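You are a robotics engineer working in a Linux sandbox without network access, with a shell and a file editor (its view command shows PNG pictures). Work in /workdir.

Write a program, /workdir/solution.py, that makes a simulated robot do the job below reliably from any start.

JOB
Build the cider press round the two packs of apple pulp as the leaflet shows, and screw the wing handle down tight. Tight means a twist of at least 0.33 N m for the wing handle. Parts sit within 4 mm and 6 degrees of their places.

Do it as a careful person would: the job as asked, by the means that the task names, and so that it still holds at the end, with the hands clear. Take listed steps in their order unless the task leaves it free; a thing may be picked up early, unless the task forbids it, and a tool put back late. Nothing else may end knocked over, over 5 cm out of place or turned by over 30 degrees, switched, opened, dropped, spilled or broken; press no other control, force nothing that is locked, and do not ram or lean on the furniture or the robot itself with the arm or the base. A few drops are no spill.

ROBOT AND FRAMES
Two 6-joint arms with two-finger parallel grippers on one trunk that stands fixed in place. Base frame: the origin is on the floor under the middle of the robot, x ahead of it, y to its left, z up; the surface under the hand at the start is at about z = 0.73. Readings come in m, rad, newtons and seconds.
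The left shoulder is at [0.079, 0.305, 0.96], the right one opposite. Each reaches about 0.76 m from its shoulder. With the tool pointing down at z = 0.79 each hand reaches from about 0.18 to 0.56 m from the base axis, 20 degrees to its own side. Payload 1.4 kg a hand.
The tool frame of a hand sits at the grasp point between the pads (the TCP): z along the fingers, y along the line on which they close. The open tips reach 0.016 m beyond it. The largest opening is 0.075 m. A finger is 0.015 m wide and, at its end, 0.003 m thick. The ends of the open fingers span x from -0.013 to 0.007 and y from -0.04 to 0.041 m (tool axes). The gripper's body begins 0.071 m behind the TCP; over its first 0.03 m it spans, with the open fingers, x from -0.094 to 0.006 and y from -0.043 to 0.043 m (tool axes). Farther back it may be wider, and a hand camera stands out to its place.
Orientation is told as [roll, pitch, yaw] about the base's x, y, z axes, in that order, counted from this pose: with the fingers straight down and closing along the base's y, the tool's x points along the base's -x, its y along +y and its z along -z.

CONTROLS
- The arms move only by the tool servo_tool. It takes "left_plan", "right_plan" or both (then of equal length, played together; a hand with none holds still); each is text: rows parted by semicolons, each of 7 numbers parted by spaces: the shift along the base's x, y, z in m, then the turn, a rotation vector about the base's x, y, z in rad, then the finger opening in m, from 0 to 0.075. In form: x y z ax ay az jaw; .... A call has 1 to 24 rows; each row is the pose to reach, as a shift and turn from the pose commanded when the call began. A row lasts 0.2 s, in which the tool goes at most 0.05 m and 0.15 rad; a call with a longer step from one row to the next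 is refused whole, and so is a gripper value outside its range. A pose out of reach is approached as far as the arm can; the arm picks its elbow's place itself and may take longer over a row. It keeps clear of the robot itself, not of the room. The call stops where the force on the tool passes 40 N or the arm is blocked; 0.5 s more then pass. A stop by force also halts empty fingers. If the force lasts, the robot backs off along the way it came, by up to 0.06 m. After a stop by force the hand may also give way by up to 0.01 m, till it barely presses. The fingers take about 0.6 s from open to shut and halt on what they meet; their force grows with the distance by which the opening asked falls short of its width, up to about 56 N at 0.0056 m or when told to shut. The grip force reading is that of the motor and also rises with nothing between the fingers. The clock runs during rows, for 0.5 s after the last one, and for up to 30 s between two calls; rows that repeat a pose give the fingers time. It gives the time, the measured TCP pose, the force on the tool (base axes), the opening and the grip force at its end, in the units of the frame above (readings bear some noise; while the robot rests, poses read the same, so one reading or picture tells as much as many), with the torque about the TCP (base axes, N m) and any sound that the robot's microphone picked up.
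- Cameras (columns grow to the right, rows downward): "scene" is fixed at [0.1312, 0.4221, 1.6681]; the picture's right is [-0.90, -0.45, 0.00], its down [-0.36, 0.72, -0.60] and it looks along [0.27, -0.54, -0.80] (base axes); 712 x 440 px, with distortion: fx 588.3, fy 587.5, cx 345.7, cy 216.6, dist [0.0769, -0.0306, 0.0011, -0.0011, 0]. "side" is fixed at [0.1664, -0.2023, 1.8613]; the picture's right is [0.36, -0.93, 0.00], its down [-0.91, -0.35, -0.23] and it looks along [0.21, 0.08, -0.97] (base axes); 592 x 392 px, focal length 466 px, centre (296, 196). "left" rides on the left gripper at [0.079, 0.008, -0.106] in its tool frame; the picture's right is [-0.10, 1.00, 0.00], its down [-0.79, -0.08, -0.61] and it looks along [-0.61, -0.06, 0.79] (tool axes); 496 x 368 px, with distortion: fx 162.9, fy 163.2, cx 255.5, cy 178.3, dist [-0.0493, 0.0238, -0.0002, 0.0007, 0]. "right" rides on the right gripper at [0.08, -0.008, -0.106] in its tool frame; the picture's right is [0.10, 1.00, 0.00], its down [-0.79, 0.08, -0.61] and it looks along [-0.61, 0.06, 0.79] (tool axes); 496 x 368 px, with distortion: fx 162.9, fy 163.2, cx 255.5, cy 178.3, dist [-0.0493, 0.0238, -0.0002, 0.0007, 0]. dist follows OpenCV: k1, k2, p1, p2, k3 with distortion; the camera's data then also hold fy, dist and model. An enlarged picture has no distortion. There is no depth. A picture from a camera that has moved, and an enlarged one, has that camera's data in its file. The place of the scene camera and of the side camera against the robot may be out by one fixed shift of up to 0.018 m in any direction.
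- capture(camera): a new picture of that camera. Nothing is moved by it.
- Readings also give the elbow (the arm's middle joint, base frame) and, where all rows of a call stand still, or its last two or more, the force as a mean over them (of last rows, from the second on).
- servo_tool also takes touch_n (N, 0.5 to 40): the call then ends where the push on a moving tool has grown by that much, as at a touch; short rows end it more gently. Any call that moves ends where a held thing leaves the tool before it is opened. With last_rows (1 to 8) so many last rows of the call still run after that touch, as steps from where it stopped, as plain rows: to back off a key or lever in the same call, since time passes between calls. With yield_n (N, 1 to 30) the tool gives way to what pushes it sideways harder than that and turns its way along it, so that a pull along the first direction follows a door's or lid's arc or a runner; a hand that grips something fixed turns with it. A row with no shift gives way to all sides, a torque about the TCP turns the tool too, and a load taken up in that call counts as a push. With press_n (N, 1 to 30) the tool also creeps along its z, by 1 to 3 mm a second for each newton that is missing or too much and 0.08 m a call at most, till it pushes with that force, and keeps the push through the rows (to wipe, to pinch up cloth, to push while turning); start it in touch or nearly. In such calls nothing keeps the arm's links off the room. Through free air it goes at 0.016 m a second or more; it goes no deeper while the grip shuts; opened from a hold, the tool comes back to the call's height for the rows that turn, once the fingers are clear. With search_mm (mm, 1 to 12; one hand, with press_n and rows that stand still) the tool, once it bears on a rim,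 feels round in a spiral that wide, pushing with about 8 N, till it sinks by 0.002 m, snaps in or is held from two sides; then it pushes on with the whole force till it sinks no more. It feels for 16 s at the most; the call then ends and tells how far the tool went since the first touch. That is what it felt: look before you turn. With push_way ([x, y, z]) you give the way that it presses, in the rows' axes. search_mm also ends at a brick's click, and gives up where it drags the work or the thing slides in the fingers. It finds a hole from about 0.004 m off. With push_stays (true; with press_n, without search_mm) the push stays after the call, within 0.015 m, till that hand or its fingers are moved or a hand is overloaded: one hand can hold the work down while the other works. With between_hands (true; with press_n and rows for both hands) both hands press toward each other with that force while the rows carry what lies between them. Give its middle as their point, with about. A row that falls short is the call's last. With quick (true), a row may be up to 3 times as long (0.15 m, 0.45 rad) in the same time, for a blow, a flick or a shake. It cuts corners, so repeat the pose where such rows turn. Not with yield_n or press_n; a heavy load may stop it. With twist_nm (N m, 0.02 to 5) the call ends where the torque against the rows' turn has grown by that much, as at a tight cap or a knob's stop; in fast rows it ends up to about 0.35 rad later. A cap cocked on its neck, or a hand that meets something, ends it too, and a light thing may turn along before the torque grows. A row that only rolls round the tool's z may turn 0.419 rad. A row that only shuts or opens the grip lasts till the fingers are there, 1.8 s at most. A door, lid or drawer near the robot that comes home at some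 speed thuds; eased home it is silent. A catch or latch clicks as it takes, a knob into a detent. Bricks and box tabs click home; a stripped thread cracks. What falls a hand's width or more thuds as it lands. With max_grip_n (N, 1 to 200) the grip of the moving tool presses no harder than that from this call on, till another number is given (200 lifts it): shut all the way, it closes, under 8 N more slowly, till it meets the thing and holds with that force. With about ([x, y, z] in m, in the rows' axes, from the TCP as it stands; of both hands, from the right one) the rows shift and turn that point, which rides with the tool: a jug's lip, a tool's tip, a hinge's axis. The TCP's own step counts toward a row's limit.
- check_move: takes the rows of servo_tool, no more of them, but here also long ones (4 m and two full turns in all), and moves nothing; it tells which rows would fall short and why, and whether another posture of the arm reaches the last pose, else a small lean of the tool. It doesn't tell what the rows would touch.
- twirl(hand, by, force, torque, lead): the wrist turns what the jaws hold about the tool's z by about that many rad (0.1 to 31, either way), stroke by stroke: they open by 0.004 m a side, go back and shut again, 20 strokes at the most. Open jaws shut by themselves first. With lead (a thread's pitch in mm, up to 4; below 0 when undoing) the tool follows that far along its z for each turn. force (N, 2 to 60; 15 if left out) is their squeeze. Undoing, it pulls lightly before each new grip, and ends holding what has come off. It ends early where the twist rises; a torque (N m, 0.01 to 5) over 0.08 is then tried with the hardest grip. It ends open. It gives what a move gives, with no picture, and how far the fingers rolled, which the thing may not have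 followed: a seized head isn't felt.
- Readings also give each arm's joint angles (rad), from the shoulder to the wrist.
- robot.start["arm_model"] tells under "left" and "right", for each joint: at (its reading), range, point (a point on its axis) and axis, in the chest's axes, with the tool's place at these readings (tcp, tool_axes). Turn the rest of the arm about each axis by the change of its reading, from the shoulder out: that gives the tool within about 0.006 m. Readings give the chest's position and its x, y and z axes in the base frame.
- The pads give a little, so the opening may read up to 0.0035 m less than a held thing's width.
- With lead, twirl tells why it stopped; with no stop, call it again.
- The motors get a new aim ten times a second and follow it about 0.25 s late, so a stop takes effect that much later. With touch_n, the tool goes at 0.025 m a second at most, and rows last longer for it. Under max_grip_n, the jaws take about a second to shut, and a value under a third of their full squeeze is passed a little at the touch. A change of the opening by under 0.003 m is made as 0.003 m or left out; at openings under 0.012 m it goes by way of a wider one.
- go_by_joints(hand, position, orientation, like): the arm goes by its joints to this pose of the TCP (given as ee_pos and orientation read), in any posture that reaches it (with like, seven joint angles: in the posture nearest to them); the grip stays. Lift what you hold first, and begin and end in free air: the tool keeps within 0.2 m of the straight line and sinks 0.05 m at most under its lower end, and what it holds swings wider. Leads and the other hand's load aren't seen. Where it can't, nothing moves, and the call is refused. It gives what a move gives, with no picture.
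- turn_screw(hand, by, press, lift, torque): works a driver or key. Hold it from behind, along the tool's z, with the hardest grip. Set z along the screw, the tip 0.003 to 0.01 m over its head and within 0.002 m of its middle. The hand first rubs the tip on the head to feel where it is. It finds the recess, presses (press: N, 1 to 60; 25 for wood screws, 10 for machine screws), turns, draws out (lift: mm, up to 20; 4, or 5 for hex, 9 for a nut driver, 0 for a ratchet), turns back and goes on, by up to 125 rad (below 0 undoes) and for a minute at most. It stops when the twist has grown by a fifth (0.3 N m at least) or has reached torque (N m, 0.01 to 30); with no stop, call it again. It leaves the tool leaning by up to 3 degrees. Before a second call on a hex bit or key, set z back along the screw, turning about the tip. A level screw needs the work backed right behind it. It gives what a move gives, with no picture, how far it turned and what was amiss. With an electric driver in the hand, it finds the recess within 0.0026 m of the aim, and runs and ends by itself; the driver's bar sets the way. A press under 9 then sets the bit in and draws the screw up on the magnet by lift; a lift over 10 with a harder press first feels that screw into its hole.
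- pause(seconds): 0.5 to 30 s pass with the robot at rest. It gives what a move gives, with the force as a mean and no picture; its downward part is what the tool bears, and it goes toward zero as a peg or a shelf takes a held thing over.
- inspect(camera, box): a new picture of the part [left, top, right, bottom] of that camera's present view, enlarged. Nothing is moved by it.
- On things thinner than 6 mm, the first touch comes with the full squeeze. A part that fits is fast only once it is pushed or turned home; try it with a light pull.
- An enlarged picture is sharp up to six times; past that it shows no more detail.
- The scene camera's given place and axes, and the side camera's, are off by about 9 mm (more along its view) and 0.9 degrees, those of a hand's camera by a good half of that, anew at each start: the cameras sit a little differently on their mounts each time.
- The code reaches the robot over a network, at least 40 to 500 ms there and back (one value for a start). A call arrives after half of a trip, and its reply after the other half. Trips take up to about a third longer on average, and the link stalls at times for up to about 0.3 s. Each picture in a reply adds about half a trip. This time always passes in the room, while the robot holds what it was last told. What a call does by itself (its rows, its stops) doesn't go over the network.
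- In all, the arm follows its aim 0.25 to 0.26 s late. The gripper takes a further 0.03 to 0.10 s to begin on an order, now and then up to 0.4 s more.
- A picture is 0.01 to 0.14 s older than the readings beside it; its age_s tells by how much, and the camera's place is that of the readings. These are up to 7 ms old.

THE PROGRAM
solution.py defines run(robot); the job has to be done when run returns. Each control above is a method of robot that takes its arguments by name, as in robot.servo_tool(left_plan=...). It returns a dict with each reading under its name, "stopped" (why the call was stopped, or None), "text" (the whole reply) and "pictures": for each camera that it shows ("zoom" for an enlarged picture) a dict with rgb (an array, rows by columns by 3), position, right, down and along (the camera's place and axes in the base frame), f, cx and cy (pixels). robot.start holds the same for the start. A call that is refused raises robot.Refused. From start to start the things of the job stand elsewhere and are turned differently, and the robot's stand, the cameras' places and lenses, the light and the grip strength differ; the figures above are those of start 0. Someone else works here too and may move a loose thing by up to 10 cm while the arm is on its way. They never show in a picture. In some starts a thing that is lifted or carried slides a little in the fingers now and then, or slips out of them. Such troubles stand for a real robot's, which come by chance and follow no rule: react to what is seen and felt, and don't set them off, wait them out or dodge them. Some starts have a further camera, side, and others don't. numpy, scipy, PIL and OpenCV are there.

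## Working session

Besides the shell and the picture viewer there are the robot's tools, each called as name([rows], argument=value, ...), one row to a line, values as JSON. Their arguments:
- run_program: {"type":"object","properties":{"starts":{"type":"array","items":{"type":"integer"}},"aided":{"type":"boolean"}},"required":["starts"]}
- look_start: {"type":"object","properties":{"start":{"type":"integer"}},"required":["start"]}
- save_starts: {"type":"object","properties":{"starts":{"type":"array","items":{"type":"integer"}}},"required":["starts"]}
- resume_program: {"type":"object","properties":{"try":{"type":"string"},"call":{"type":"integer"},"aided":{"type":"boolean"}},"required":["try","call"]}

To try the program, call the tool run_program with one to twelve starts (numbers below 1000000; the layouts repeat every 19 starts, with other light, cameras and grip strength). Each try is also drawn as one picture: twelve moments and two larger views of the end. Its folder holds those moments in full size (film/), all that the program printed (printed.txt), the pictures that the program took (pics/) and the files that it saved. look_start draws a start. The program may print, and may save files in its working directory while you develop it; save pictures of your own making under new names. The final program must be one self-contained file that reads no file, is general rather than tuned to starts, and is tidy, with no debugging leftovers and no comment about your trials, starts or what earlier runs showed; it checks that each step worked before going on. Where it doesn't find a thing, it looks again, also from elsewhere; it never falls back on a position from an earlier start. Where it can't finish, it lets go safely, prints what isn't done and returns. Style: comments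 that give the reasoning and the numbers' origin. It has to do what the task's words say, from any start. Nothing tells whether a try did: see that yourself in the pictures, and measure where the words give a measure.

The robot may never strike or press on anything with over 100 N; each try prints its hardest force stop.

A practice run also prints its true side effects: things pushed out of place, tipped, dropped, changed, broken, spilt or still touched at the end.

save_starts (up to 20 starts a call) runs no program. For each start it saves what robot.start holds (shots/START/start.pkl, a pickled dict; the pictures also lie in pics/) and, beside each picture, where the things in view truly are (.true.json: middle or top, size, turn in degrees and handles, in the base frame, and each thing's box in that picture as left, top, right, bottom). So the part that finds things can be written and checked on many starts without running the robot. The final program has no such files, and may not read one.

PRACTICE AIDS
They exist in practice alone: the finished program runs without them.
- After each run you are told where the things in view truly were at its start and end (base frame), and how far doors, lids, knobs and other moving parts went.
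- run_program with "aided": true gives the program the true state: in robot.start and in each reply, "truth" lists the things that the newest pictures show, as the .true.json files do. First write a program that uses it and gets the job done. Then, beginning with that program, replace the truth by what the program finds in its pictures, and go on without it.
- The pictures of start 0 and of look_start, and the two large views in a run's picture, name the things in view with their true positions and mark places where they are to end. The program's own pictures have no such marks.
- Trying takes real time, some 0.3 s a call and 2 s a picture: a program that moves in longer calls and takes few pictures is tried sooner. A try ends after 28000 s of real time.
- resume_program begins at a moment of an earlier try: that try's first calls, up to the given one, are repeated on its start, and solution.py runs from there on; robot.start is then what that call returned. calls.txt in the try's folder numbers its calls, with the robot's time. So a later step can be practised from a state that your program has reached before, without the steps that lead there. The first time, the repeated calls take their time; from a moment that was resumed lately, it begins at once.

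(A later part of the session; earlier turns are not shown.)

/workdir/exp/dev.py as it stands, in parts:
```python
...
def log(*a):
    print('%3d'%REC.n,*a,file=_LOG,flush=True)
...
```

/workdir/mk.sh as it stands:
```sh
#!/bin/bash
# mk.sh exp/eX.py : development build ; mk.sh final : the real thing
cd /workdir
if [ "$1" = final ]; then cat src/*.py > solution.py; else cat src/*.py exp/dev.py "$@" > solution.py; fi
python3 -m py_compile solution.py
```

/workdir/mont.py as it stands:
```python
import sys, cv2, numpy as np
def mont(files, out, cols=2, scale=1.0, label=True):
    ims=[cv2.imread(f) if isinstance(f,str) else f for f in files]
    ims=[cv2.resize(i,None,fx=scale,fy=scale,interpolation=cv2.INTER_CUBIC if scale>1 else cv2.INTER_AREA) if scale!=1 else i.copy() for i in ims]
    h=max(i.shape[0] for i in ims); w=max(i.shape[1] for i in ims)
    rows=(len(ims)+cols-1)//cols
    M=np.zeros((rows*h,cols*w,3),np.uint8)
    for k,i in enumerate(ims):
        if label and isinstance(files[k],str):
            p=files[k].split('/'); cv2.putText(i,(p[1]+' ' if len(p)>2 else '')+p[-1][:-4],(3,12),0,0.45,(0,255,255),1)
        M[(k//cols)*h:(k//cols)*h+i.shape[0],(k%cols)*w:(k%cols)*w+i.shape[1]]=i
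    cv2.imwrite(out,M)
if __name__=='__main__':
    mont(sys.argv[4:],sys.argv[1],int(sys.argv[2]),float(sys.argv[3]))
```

```bash
cd /workdir; cat runs/008*/log.txt | cut -c1-170 | head -150
```

```text
  3 fingers True
  6 fingers True
  7   see scene pan q0.71 n96 s1 [12.1 -1.4 -8.9] [-0.01 -0.07 -0.04] 
  8   see side pan q0.68 n198 s2 [12.6 -0.9 13.4] [ 0.05 -0.84 -0.01] 
 10   see left pan q0.66 n190 s5 [ 10.6 -29.5  21.5] [-3.53 -2.31  0.09] 
 12   see left pan q0.67 n188 s1 [ 1.9 -0.9  0.6] [-0.28 -0.36 -0.02] 
 14   see left pan q0.64 n191 s8 [-3.5 -4.3  1.1] [-0.42  0.02 -0.13] 
 16   see left pan q0.65 n189 s1 [1.1 0.4 0.9] [ 0.01 -0.14  0.1 ] 
 17 left offs [ 0.75  0.15 -0.29  3.6   1.07 -0.92] sag [ 0.      0.015   0.0082  0.0465 -0.0472  0.0001] mount [  72.6    9.9 -104.2]
 19   see right pan q0.61 n192 s1 [ 6.3 -6.8 -2.6] [-0.04  0.17 -1.45] 
 21   see right pan q0.60 n186 s2 [-0.4  1.4  0.3] [0.3  0.16 0.28] 
 23   see right pan q0.60 n191 s5 [-0.4  4.2  0.8] [0.6  0.25 0.03] 
 25   see right pan q0.58 n194 s2 [ 0.5  0.5 -1.5] [ 0.17  0.06 -0.01] 
 26 right offs [ 1.24 -0.46 -0.03  0.01 -0.38  0.46] sag [ 0.      0.0099  0.0026  0.041   0.0074 -0.0016] mount [  80.6  -10.  -105.7]
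 26 plan pack 1.1881472723024236 37.0 [26.7 28.2 58. ] [ 0.    -0.866 -0.5  ]
 29   see left pack q0.76 n20 s4 [-2.7  6.9 -0.6] [-0.   -0.17  1.86] 
 30   see side pack q0.68 n27 s1 [0.  1.4 0.2] [-0.12  0.5  -0.26] 
 36 grasp pack gap 38.2 width 37.0 55.2
 38   see scene pack q0.71 n31 s2 [-1.2  1.5 -1.8] [1.75 0.17 0.03] 
 39   see left pack q0.79 n18 s0 [ 0.1 -0.4  0.3] [ 0.   -0.2   0.08] 
 41   see left pan q0.59 n106 s2 [-0.1  0.  -1.1] [ 0.04 -0.26  0.05] 
 41   see left pack q0.78 n19 s0 [ 0.1 -0.2 -0. ] [-0.02 -0.06  0.13] 
 42   see right pan q0.62 n103 s34 [-4.5 -5.2 -9.6] [-0.73  0.8   0.12] 
 42   see right pack q0.52 n26 s1 [0.  0.6 0.2] [ 0.25 -0.01  0.06] 
 42 measured off [10.8  5.2 27. ] [-0.2  -0.13  1.14] F [-14.2   6.3  -0.5] aim-read [-10.   -4.7   3.5] gap 38.2
 46 settled off [-1.3  0.4 22.8] [0.02 0.28 0.08] F [ 2.6 -1.4 -2.2] aim-read [-7.  -2.3  9. ] gap 38.2
 47   see left pan q0.59 n105 s3 [-0.2 -0.5  1.2] [ 0.02 -0.14  0.06] 
 47   see left pack q0.78 n19 s0 [-0.1 -0.1 -0. ] [ 0.01 -0.02  0.06] 
 48   see right pan q0.63 n109 s2 [ 0.1  0.1 -0.4] [-0.12  0.06  0.02] 
 48   see right pack q0.54 n25 s1 [-0.1  0.6  0.2] [ 0.01 -0.07 -0.12] 
 48 measured off [-1.1  1.3 21.7] [ 0.03  0.32 -0.07] F [ 2.6 -1.4 -2.2] aim-read [-7.  -2.3  9. ] gap 38.2
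 52 settled off [-0.5 -0.1 23.3] [-0.    0.11  0.16] F [ 1.7 -0.5 -3.1] aim-read [-7.2 -3.1  8.2] gap 37.8
 53 down off [ 0.6 -0.4 20. ] [-0.07 -0.49 -0.02] F [ 0.4  0.4 -2.2] aim-read [-7.2 -2.9  3.5] gap 37.8
 54 wiggle off [ 0.3 -0.3 17.1] [-0.06 -0.43 -0.08] F [-2.9  0.9 -2.1] aim-read [-7.1 -2.9  6.5] gap 37.8
 55 home off [ 1.3 -1.8  5.7] [-0.3  -0.97 -0.01] F [ 0.   0.4 -1.1] aim-read [-7.3 -1.8  1.6] gap 37.8
 56   see left pan q0.58 n94 s4 [-1.1 -0.7 -0.8] [ 0.   -0.13 -0.01] 
 56   see left pack q0.79 n13 s0 [-0.  -0.1 -0.1] [-0.03  0.01 -0.02] 
 56 home seen off [ 2.4 -1.2  6.4] [-0.33 -0.85 -0.03] F [ 0.   0.4 -1.1] aim-read [-7.3 -1.8  1.6] gap 37.8
 59   see right pan q0.63 n106 s2 [-0.1  0.1 -0.3] [-0.1   0.05  0.01] 
 59   see right pack q0.56 n23 s1 [ 1.4 -0.2  1.7] [-0.03  0.15 -0.42] 
 60   see side pan q0.67 n132 s2 [0.2 0.1 0.3] [ 0.01 -0.15 -0.04] 
 60   see side pack q0.71 n29 s2 [ 0.5  0.7 -0.6] [-0.44  1.34 -0.24] 
 61   see left pan q0.58 n98 s2 [ 0.6  0.6 -0.5] [-0.15 -0.09  0.03] 
 61   see left pack q0.77 n13 s1 [-0.2 -0.1  0.4] [ 0.01 -0.29  0.17] 
 61 released off [1.8 0.4 1.5] [-0.47  1.24 -0.47] F [-1.6 -0.2 -0.2] aim-read [-9.3  6.  -9.7] gap 52.9
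 61 plan pack 1.6503793109383258 37.0 [ 26.7 -28.2  87. ] [ 0.     0.866 -0.5  ]
 64   see left pack q0.51 n26 s3 [ 5.6 -2.  -1.3] [-0.21 -0.23  0.18] 
 65   see side pack q0.62 n35 s7 [ 1.8 -6.3  0.4] [ 0.1 -0.3  0.2] 
 69 grasp pack gap 39.2 width 37.0 56.0
 71   see side pack q0.64 n32 s7 [-1.3 -1.3  0.9] [ 0.23 -1.26  1.32] 
 72   see left pack q0.65 n16 s3 [-0.1 -1.9 -1.5] [-0.49 -0.07 -0.42] 
 75   see left pan q0.61 n77 s3 [-0.  -1.   1.2] [-0.12 -0.08  0.03] 
 75   see left pack q0.72 n17 s1 [-0.1 -0.8 -0.2] [-0.24  0.05 -0.45] 
 76   see side pan q0.67 n94 s1 [0.  0.1 0.1] [ 0.   -0.09  0.  ] 
 76   see side pack q0.57 n21 s6 [-0.9 -2.4  0.1] [-0.5  -0.06  0.87] 
 77   see right pan q0.58 n97 s2 [-0.4  0.2 -0. ] [-0.07  0.07  0.02] 
 77   see right pack q0.48 n18 s2 [ 0.2 -0.7  0.4] [ 0.11  0.01 -0.31] 
 77 measured off [  4.  -11.3  19.5] [-2.1  -1.66  1.52] F [ 0.2 -0.2 -1.2] aim-read [ 2.2 -3.9  8.2] gap 39.2
 79 settled off [-0.2  0.1 24.9] [-0.13 -0.05 -0.1 ] F [-1.6  0.7 -2.2] aim-read [ 0.4 -4.9  7. ] gap 39.2
 80   see left pan q0.43 n58 s1 [-0.2  0.3  0.6] [-0.05  0.04  0.  ] 
 80   see left pack q0.77 n17 s0 [-0.   0.2 -0.1] [ 0.08  0.06 -0.23] 
 81   see side pan q0.67 n95 s0 [ 0.1 -0.   0. ] [ 0.   -0.08 -0.03] 
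 81   see side pack q0.49 n25 s4 [-0.7 -1.2  0.1] [-0.31 -0.24  0.56] 
 81 measured off [-1.1 -0.8 24.2] [-0.44 -0.14  0.45] F [-1.6  0.7 -2.2] aim-read [ 0.4 -4.9  7. ] gap 39.2
 85 settled off [ 2.6  1.  23.2] [-0.14 -0.19 -0.32] F [ 8.4 -3.8 -4. ] aim-read [ 2.8 -2.3 10.2] gap 39.2
 86 down off [-1.8 -0.7 20.5] [-0.08  0.33  0.21] F [-0.1  0.  -2.5] aim-read [ 1.5 -2.8  5.4] gap 39.2
 87 wiggle off [-2.5 -1.4 18.8] [0.15 0.41 0.42] F [ 1.8 -1.6 -2.6] aim-read [ 0.9 -3.7  7.3] gap 39.2
 88 wiggle off [-1.6  0.5 18.1] [0.17 0.2  0.26] F [ 7.7 -4.2 -2.9] aim-read [ 1.6 -1.9  7.9] gap 39.2
 89 home off [-2.2 -1.1  3. ] [0.25 0.32 0.44] F [ 0.3 -0.7 -1.4] aim-read [ 1.1 -3.6  6.1] gap 39.2
 90   see left pan q0.62 n80 s3 [ 0.  -1.1  0.6] [-0.18 -0.12  0.07] 
 90   see left pack q0.78 n13 s0 [ 0.1  0.1 -0.2] [ 0.07  0.   -0.07] 
 90 home seen off [-2.1 -2.   2.3] [0.16 0.21 0.32] F [ 0.3 -0.7 -1.4] aim-read [ 1.1 -3.6  6.1] gap 39.2
 93   see left pan q0.61 n75 s1 [ 0.1  0.  -0.3] [-0.1   0.04  0.  ] 
 93   see left pack q0.66 n27 s2 [-2.6 -1.1  1.3] [-0.44  0.18  0.27] 
 94   see side pan q0.66 n103 s1 [0.1 0.1 0.1] [ 0.02 -0.07 -0.02] 
 94   see side pack q0.64 n37 s2 [ 0.5 -1.6 -0.2] [ 0.02 -0.85 -0.25] 
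 94 released off [-2.2 -2.6  1. ] [-0.37 -0.66  0.03] F [-4.5  1.6  0.5] aim-read [-3.1  3.4 -6.3] gap 53.3
 94 plan stave 1.0214071262175017 11.0 [  0.   17.2 109. ] [ 0.    -0.866 -0.5  ]
 97   see left stave q0.66 n15 s6 [-7.   1.8 -1.6] [ 0.14 -0.28  0.57] 
 98   see side stave q0.58 n22 s11 [-0.3  5.1  0.4] [-0.03  0.2   0.19] 
105 grasp stave gap 10.1 width 11.0 55.8
107   see side stave q0.65 n25 s1 [-1.5  0.4  0.2] [0.26 0.62 1.05] 
108   see left stave q0.44 n12 s1 [ 0.1 -0.  -0.7] [-0.   -0.02 -0.6 ] 
110   see left pan q0.66 n28 s6 [-2.  -0.6 -1.5] [ 0.    0.16 -0.02] 
110   see left stave q0.52 n21 s1 [ 0.6 -0.2  0.1] [-0.09 -0.24 -0.01] 
111   see side pan q0.67 n74 s0 [0.1 0.  0.1] [ 0.   -0.05 -0.04] 
111   see side stave q0.18 n14 s0 [-0.   0.3  0. ] [-0.03 -0.1  -0.06] BAD
112   see right pan q0.58 n75 s6 [-0.5  0.3 -0.2] [-0.05  0.15  0.03] 
112   see right stave q0.39 n11 s2 [-0.   0.6  0.1] [-0.26 -0.01 -0.12] BAD
112 measured off [ 3.7  1.9 34.6] [-0.02 -0.86 -0.04] F [-2.8  2.9 -1.1] aim-read [ 0.1 -2.  -3.3] gap 10.1
116 settled off [ 0.2  0.8 26.2] [-0.13 -0.13  0.19] F [-0.9  0.1 -1.2] aim-read [-1.2 -2.4  2.6] gap 10.1
117   see left pan q0.66 n29 s1 [-0.3 -0.5  0.5] [-0.07  0.03  0.02] 
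117   see left stave q0.52 n21 s0 [ 0.2 -0.   0. ] [-0.05 -0.19 -0.14] 
118   see side pan q0.69 n75 s0 [0.1 0.  0. ] [ 0.01 -0.04 -0.04] 
118   see side stave q0.24 n12 s0 [-0.   0.1 -0. ] [ 0.01 -0.01  0.03] BAD
119   see right pan q0.58 n76 s5 [-0.5  0.2 -0.2] [-0.05  0.14  0.04] 
119   see right stave q0.39 n10 s1 [0.  0.4 0.2] [-0.25  0.01 -0.08] BAD
119 measured off [ 0.9  1.2 25.8] [-0.11 -0.36  0.04] F [-0.9  0.1 -1.2] aim-read [-1.2 -2.4  2.6] gap 10.1
123 settled off [-0.8  0.1 23.3] [ 0.2   0.07 -0.08] F [1.1 0.3 0.4] aim-read [-2.  -0.8 -3.5] gap 10.1
124 down off [-0.3 -0.7 18.5] [-0.22  0.06  0.11] F [ 0.2 -0.5  0.6] aim-read [-1.9 -0.6 -6.5] gap 10.1
125 wiggle off [ 0.3 -1.3 16. ] [-0.29  0.07  0.11] F [-0.4 -0.7 -1.2] aim-read [-2.7 -0.3 -4. ] gap 10.1
126 home off [-0.8 -2.3  8.4] [-0.57  0.2  -0.07] F [ 0.5 -0.4  1.4] aim-read [-2.   0.3 -7.4] gap 10.1
127   see left pan q0.70 n36 s5 [-0.6 -0.2 -1.7] [-0.04  0.07 -0.01] 
127   see left stave q0.56 n20 s1 [ 0.2  0.1 -0. ] [-0.03  0.01  0.13] 
127 home seen off [-0.1 -2.4 10.2] [-0.59  0.14  0.07] F [ 0.5 -0.4  1.4] aim-read [-2.   0.3 -7.4] gap 10.1
130   see left pan q0.65 n59 s3 [1.1 0.6 0.3] [-0.05 -0.05  0.11] 
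130   see left stave q0.67 n18 s1 [ 0.3  1.3 -0.2] [-1.1  -0.12 -0.76] 
131   see side pan q0.66 n83 s0 [0.1 0.  0. ] [-0.   -0.02 -0.04] 
131   see side stave q0.58 n19 s4 [ 0.1 -1.4 -0.3] [1.28 0.04 0.12] 
132   see right pan q0.60 n74 s3 [-0.4  0.2 -0.1] [-0.04  0.11  0.01] 
132   see right stave q0.51 n9 s1 [-0.   0.2  0.3] [-0.16 -0.03 -0.02] 
132 released off [ 0.2  0.  -0.2] [-0.05 -0.13 -0.74] F [ 2.4 -2.3 -0.9] aim-read [-2.   0.8 -1.1] gap 27.0
132 plan stave 0.954937755749213 11.0 [  0.    4.2 110.2] [ 0.     -0.7071 -0.7071]
135   see left stave q0.59 n25 s20 [-10.4  10.   -1.3] [-0.5   0.37  0.69] 
136   see side stave q0.72 n22 s7 [ 0.9 -2.2 -0. ] [ 0.86 -0.04  0.42] 
143 grasp stave gap 10.1 width 11.0 56.0
145   see left stave q0.59 n22 s2 [1.2 3.9 0.9] [ 1.64 -0.7  -0.  ] 
147   see left pan q0.59 n35 s3 [-1.5  0.3 -0.4] [ 0.15  0.12 -0.03] 
147   see left stave q0.52 n22 s1 [-0.5  0.3  0.1] [-0.29  0.23 -0.22] 
148   see scene pan q0.68 n56 s0 [ 0.1  0.1 -0. ] [-0.02  0.02  0.03] 
148   see scene stave q0.49 n15 s4 [-0.3 -1.1 -0.4] [-0.72 -0.07 -0.1 ] 
148 measured off [ 2.2  0.1 31.1] [-0.62 -0.12 -0.59] F [-4.1  3.9 -1.8] aim-read [ 0.1 -2.  -1.3] gap 10.1
150 settled off [-0.1 -0.1 24.4] [0.03 0.05 0.17] F [-1.2  1.9 -0.8] aim-read [-0.1 -1.1 -1.5] gap 10.1
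151   see left pan q0.54 n33 s2 [ 0.   0.9 -0.1] [ 0.12  0.11 -0.02] 
151   see left stave q0.56 n22 s0 [0.1 0.5 0.1] [ 0.16  0.   -0.01] 
152   see scene pan q0.68 n58 s0 [0.1 0.  0.2] [-0.04  0.01  0.02] 
152   see scene stave q0.64 n12 s4 [-0.3 -1.2 -0.4] [-0.52 -0.06 -0.04] 
152 measured off [-1.2 -1.  24.5] [-0.38  0.11  0.16] F [-1.2  1.9 -0.8] aim-read [-0.1 -1.1 -1.5] gap 10.1
156 settled off [ 0.1  0.6 25.5] [ 0.22 -0.06  0.09] F [-3.1  2.1 -0.5] aim-read [1.4 0.  0.9] gap 10.1
157 down off [-0.4 -0.6 19.5] [-0.22  0.05  0.01] F [-0.5  1.6  0.2] aim-read [ 1.4  0.3 -3.1] gap 10.1
158 wiggle off [-0.3 -1.5 19.8] [-0.36  0.09 -0.05] F [-0.6  0.6 -0.4] aim-read [ 0.8  0.5 -3.4] gap 10.1
159 wiggle off [ 0.3 -1.9 18.7] [-0.24  0.02 -0.03] F [ 0.5 -0.9  0.8] aim-read [-0.1  0.4 -2.4] gap 10.1
160 home off [-0.6 -3.1 18.1] [-0.53  0.09 -0.1 ] F [ 1.9 -2.1  4.8] aim-read [ -0.3   1.4 -11.5] gap 10.1
161   see left pan q0.61 n32 s1 [-0.1  0.4 -0.4] [ 0.09  0.07 -0.01] 
161   see left stave q0.55 n22 s1 [0.2 0.1 0.2] [ 0.05 -0.05  0.13] 
161 home seen off [-0.7 -3.1 18.6] [-0.54  0.09  0.03] F [ 1.9 -2.1  4.8] aim-read [ -0.3   1.4 -11.5] gap 10.1
164   see left pan q0.67 n49 s2 [-0.4 -0.9  0.5] [-0.    0.09  0.02] 
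164   see left stave q0.62 n22 s1 [0.2 1.4 0.3] [-0.67 -0.09  0.37] 
165   see scene pan q0.68 n60 s0 [-0.  -0.   0.1] [0.   0.03 0.03] 
165   see scene stave q0.66 n13 s2 [-0.1 -1.2 -0.8] [ 0.53 -0.06  0.07] 
165 released off [ 0.1  0.4 -0.8] [ 0.09 -0.17  0.5 ] F [ 2.4 -1.5 -0.5] aim-read [-1.6  0.9 -1.2] gap 27.0
```

```bash
cd /workdir/runs/008*; python3 ../../mont.py /tmp/a.png 3 0.85 ov/012.jpg ov/023.jpg ov/047.jpg ov/117.jpg ov/119.jpg ov/152.jpg; cd /workdir
```

```text
(no output)
```

View /tmp/a.png

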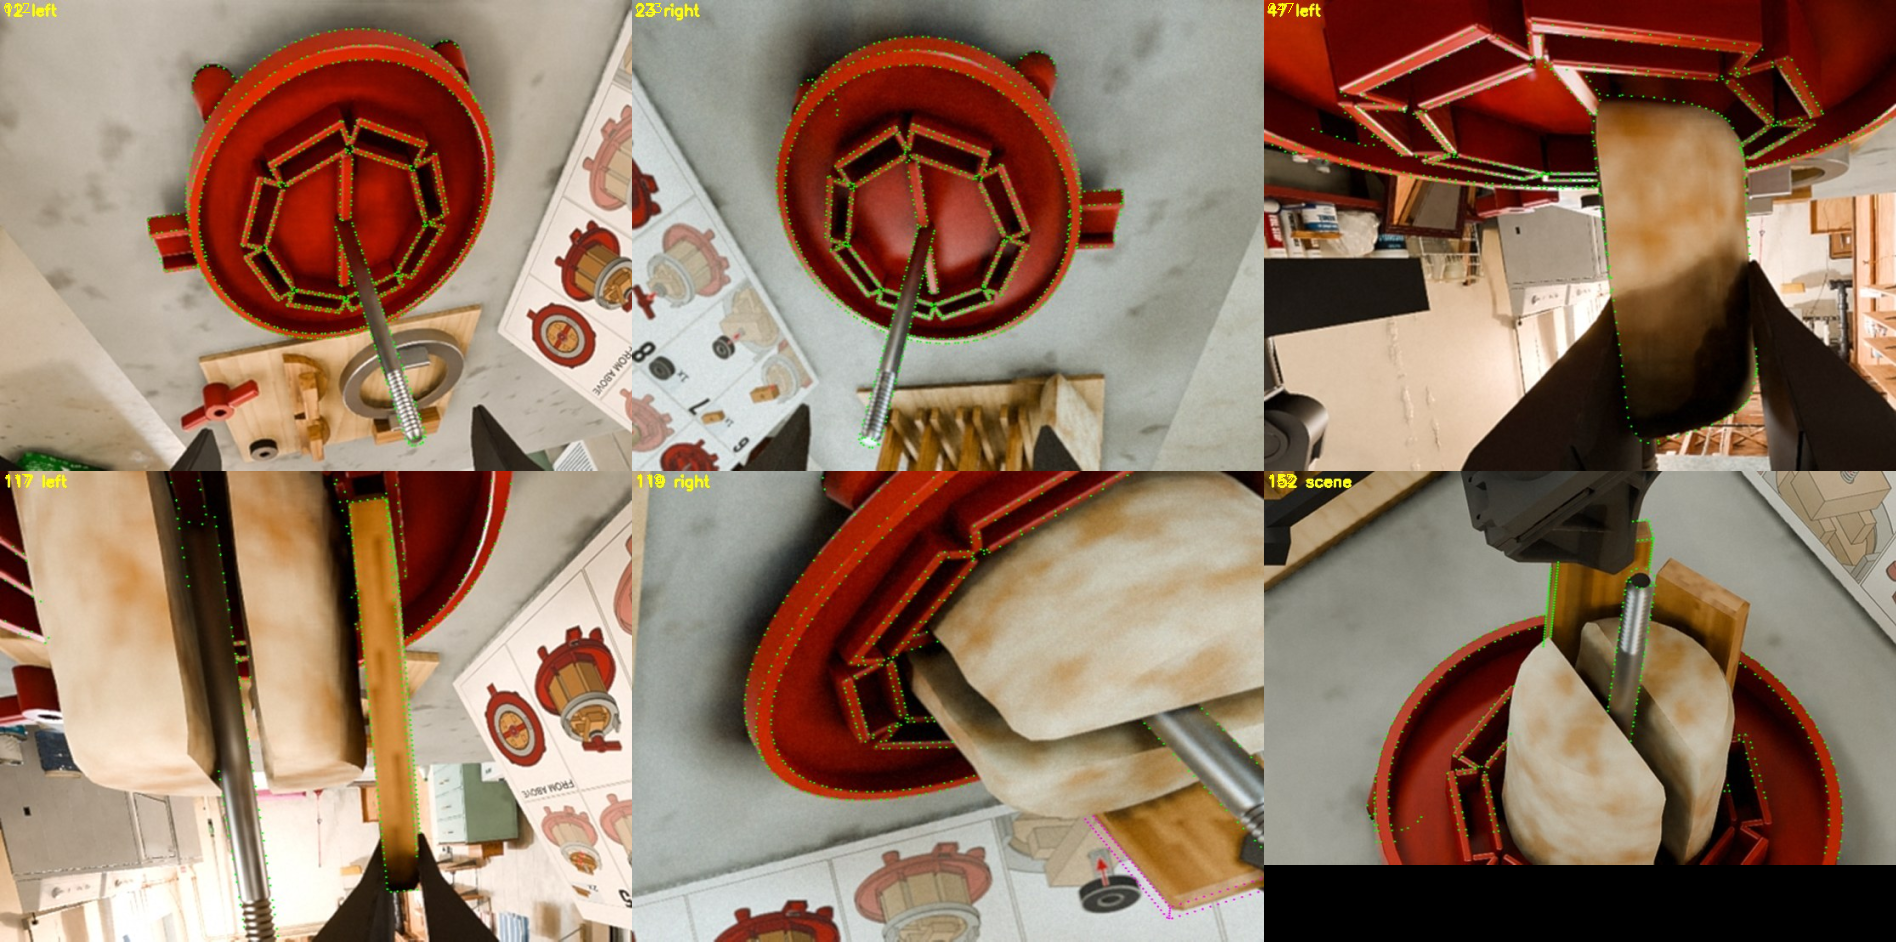

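```bash
cd /workdir; ls -la . src exp runs; wc -l src/*.py exp/*.py
```

```text
.:
total 132
drwxr-xr-x  9 agent agent  4096 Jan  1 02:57 .
drwxr-xr-x 22 root  root   4096 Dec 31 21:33 ..
drwxr-xr-x  2 agent agent  4096 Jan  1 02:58 __pycache__
-rw-r--r--  1 agent agent  3601 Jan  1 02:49 devlib.py
drwxr-xr-x  2 agent agent  4096 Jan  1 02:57 exp
-rw-r--r--  1 agent agent  1883 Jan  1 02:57 fake.py
-rwxr-xr-x  1 agent agent   233 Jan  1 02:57 mk.sh
-rw-r--r--  1 agent agent   837 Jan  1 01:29 mont.py
drwxr-xr-x  2 agent agent  4096 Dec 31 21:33 pics
drwxr-xr-x  8 agent agent  4096 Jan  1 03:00 runs
drwxr-xr-x 41 agent agent  4096 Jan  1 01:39 shots
-rw-r--r--  1 agent agent 73004 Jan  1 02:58 solution.py
drwxr-xr-x  2 agent agent  4096 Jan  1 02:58 src
drwxr-xr-x  3 agent agent  4096 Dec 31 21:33 start0
-rw-r--r--  1 agent agent   755 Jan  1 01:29 tr.py

exp:
total 36
drwxr-xr-x 2 agent agent 4096 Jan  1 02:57 .
drwxr-xr-x 9 agent agent 4096 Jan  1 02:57 ..
-rw-r--r-- 1 agent agent 2657 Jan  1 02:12 base.py
-rw-r--r-- 1 agent agent 3560 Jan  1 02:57 dev.py
-rw-r--r-- 1 agent agent 1593 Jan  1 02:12 e1.py
-rw-r--r-- 1 agent agent 2397 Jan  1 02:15 e2.py
-rw-r--r-- 1 agent agent 1242 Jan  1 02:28 e3.py
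-rw-r--r-- 1 agent agent 1168 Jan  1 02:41 e4.py
-rw-r--r-- 1 agent agent 3151 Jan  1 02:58 e5.py

runs:
total 32
drwxr-xr-x 8 agent agent 4096 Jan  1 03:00 .
drwxr-xr-x 9 agent agent 4096 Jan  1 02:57 ..
drwxr-xr-x 4 agent agent 4096 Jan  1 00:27 002_start0
drwxr-xr-x 4 agent agent 4096 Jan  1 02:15 004_start2
drwxr-xr-x 4 agent agent 4096 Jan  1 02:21 005_start2
drwxr-xr-x 4 agent agent 4096 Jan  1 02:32 006_start18
drwxr-xr-x 4 agent agent 4096 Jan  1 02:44 007_start2
drwxr-xr-x 5 agent agent 4096 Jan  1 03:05 008_start2

src:
total 92
drwxr-xr-x 2 agent agent  4096 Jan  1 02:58 .
drwxr-xr-x 9 agent agent  4096 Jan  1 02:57 ..
-rw-r--r-- 1 agent agent  2685 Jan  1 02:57 a_geom.py
-rw-r--r-- 1 agent agent  3745 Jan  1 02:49 b_kin.py
-rw-r--r-- 1 agent agent 10599 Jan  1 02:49 c_shape.py
-rw-r--r-- 1 agent agent  4749 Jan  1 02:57 d_view.py
-rw-r--r-- 1 agent agent  9023 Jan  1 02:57 e_parts.py
-rw-r--r-- 1 agent agent  3510 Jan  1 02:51 f_belief.py
-rw-r--r-- 1 agent agent  6801 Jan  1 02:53 g_arm.py
-rw-r--r-- 1 agent agent  6585 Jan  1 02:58 h_sight.py
-rw-r--r-- 1 agent agent  7379 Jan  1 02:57 i_cell.py
-rw-r--r-- 1 agent agent  9433 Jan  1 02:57 j_plan.py
-rw-r--r-- 1 agent agent  1784 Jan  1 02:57 k_work.py
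  116 src/a_geom.py
   79 src/b_kin.py
  207 src/c_shape.py
   85 src/d_view.py
  197 src/e_parts.py
   87 src/f_belief.py
  139 src/g_arm.py
  123 src/h_sight.py
  146 src/i_cell.py
  187 src/j_plan.py
   46 src/k_work.py
   51 exp/base.py
   67 exp/dev.py
   31 exp/e1.py
   46 exp/e2.py
   22 exp/e3.py
   24 exp/e4.py
   47 exp/e5.py
 1700 total
```

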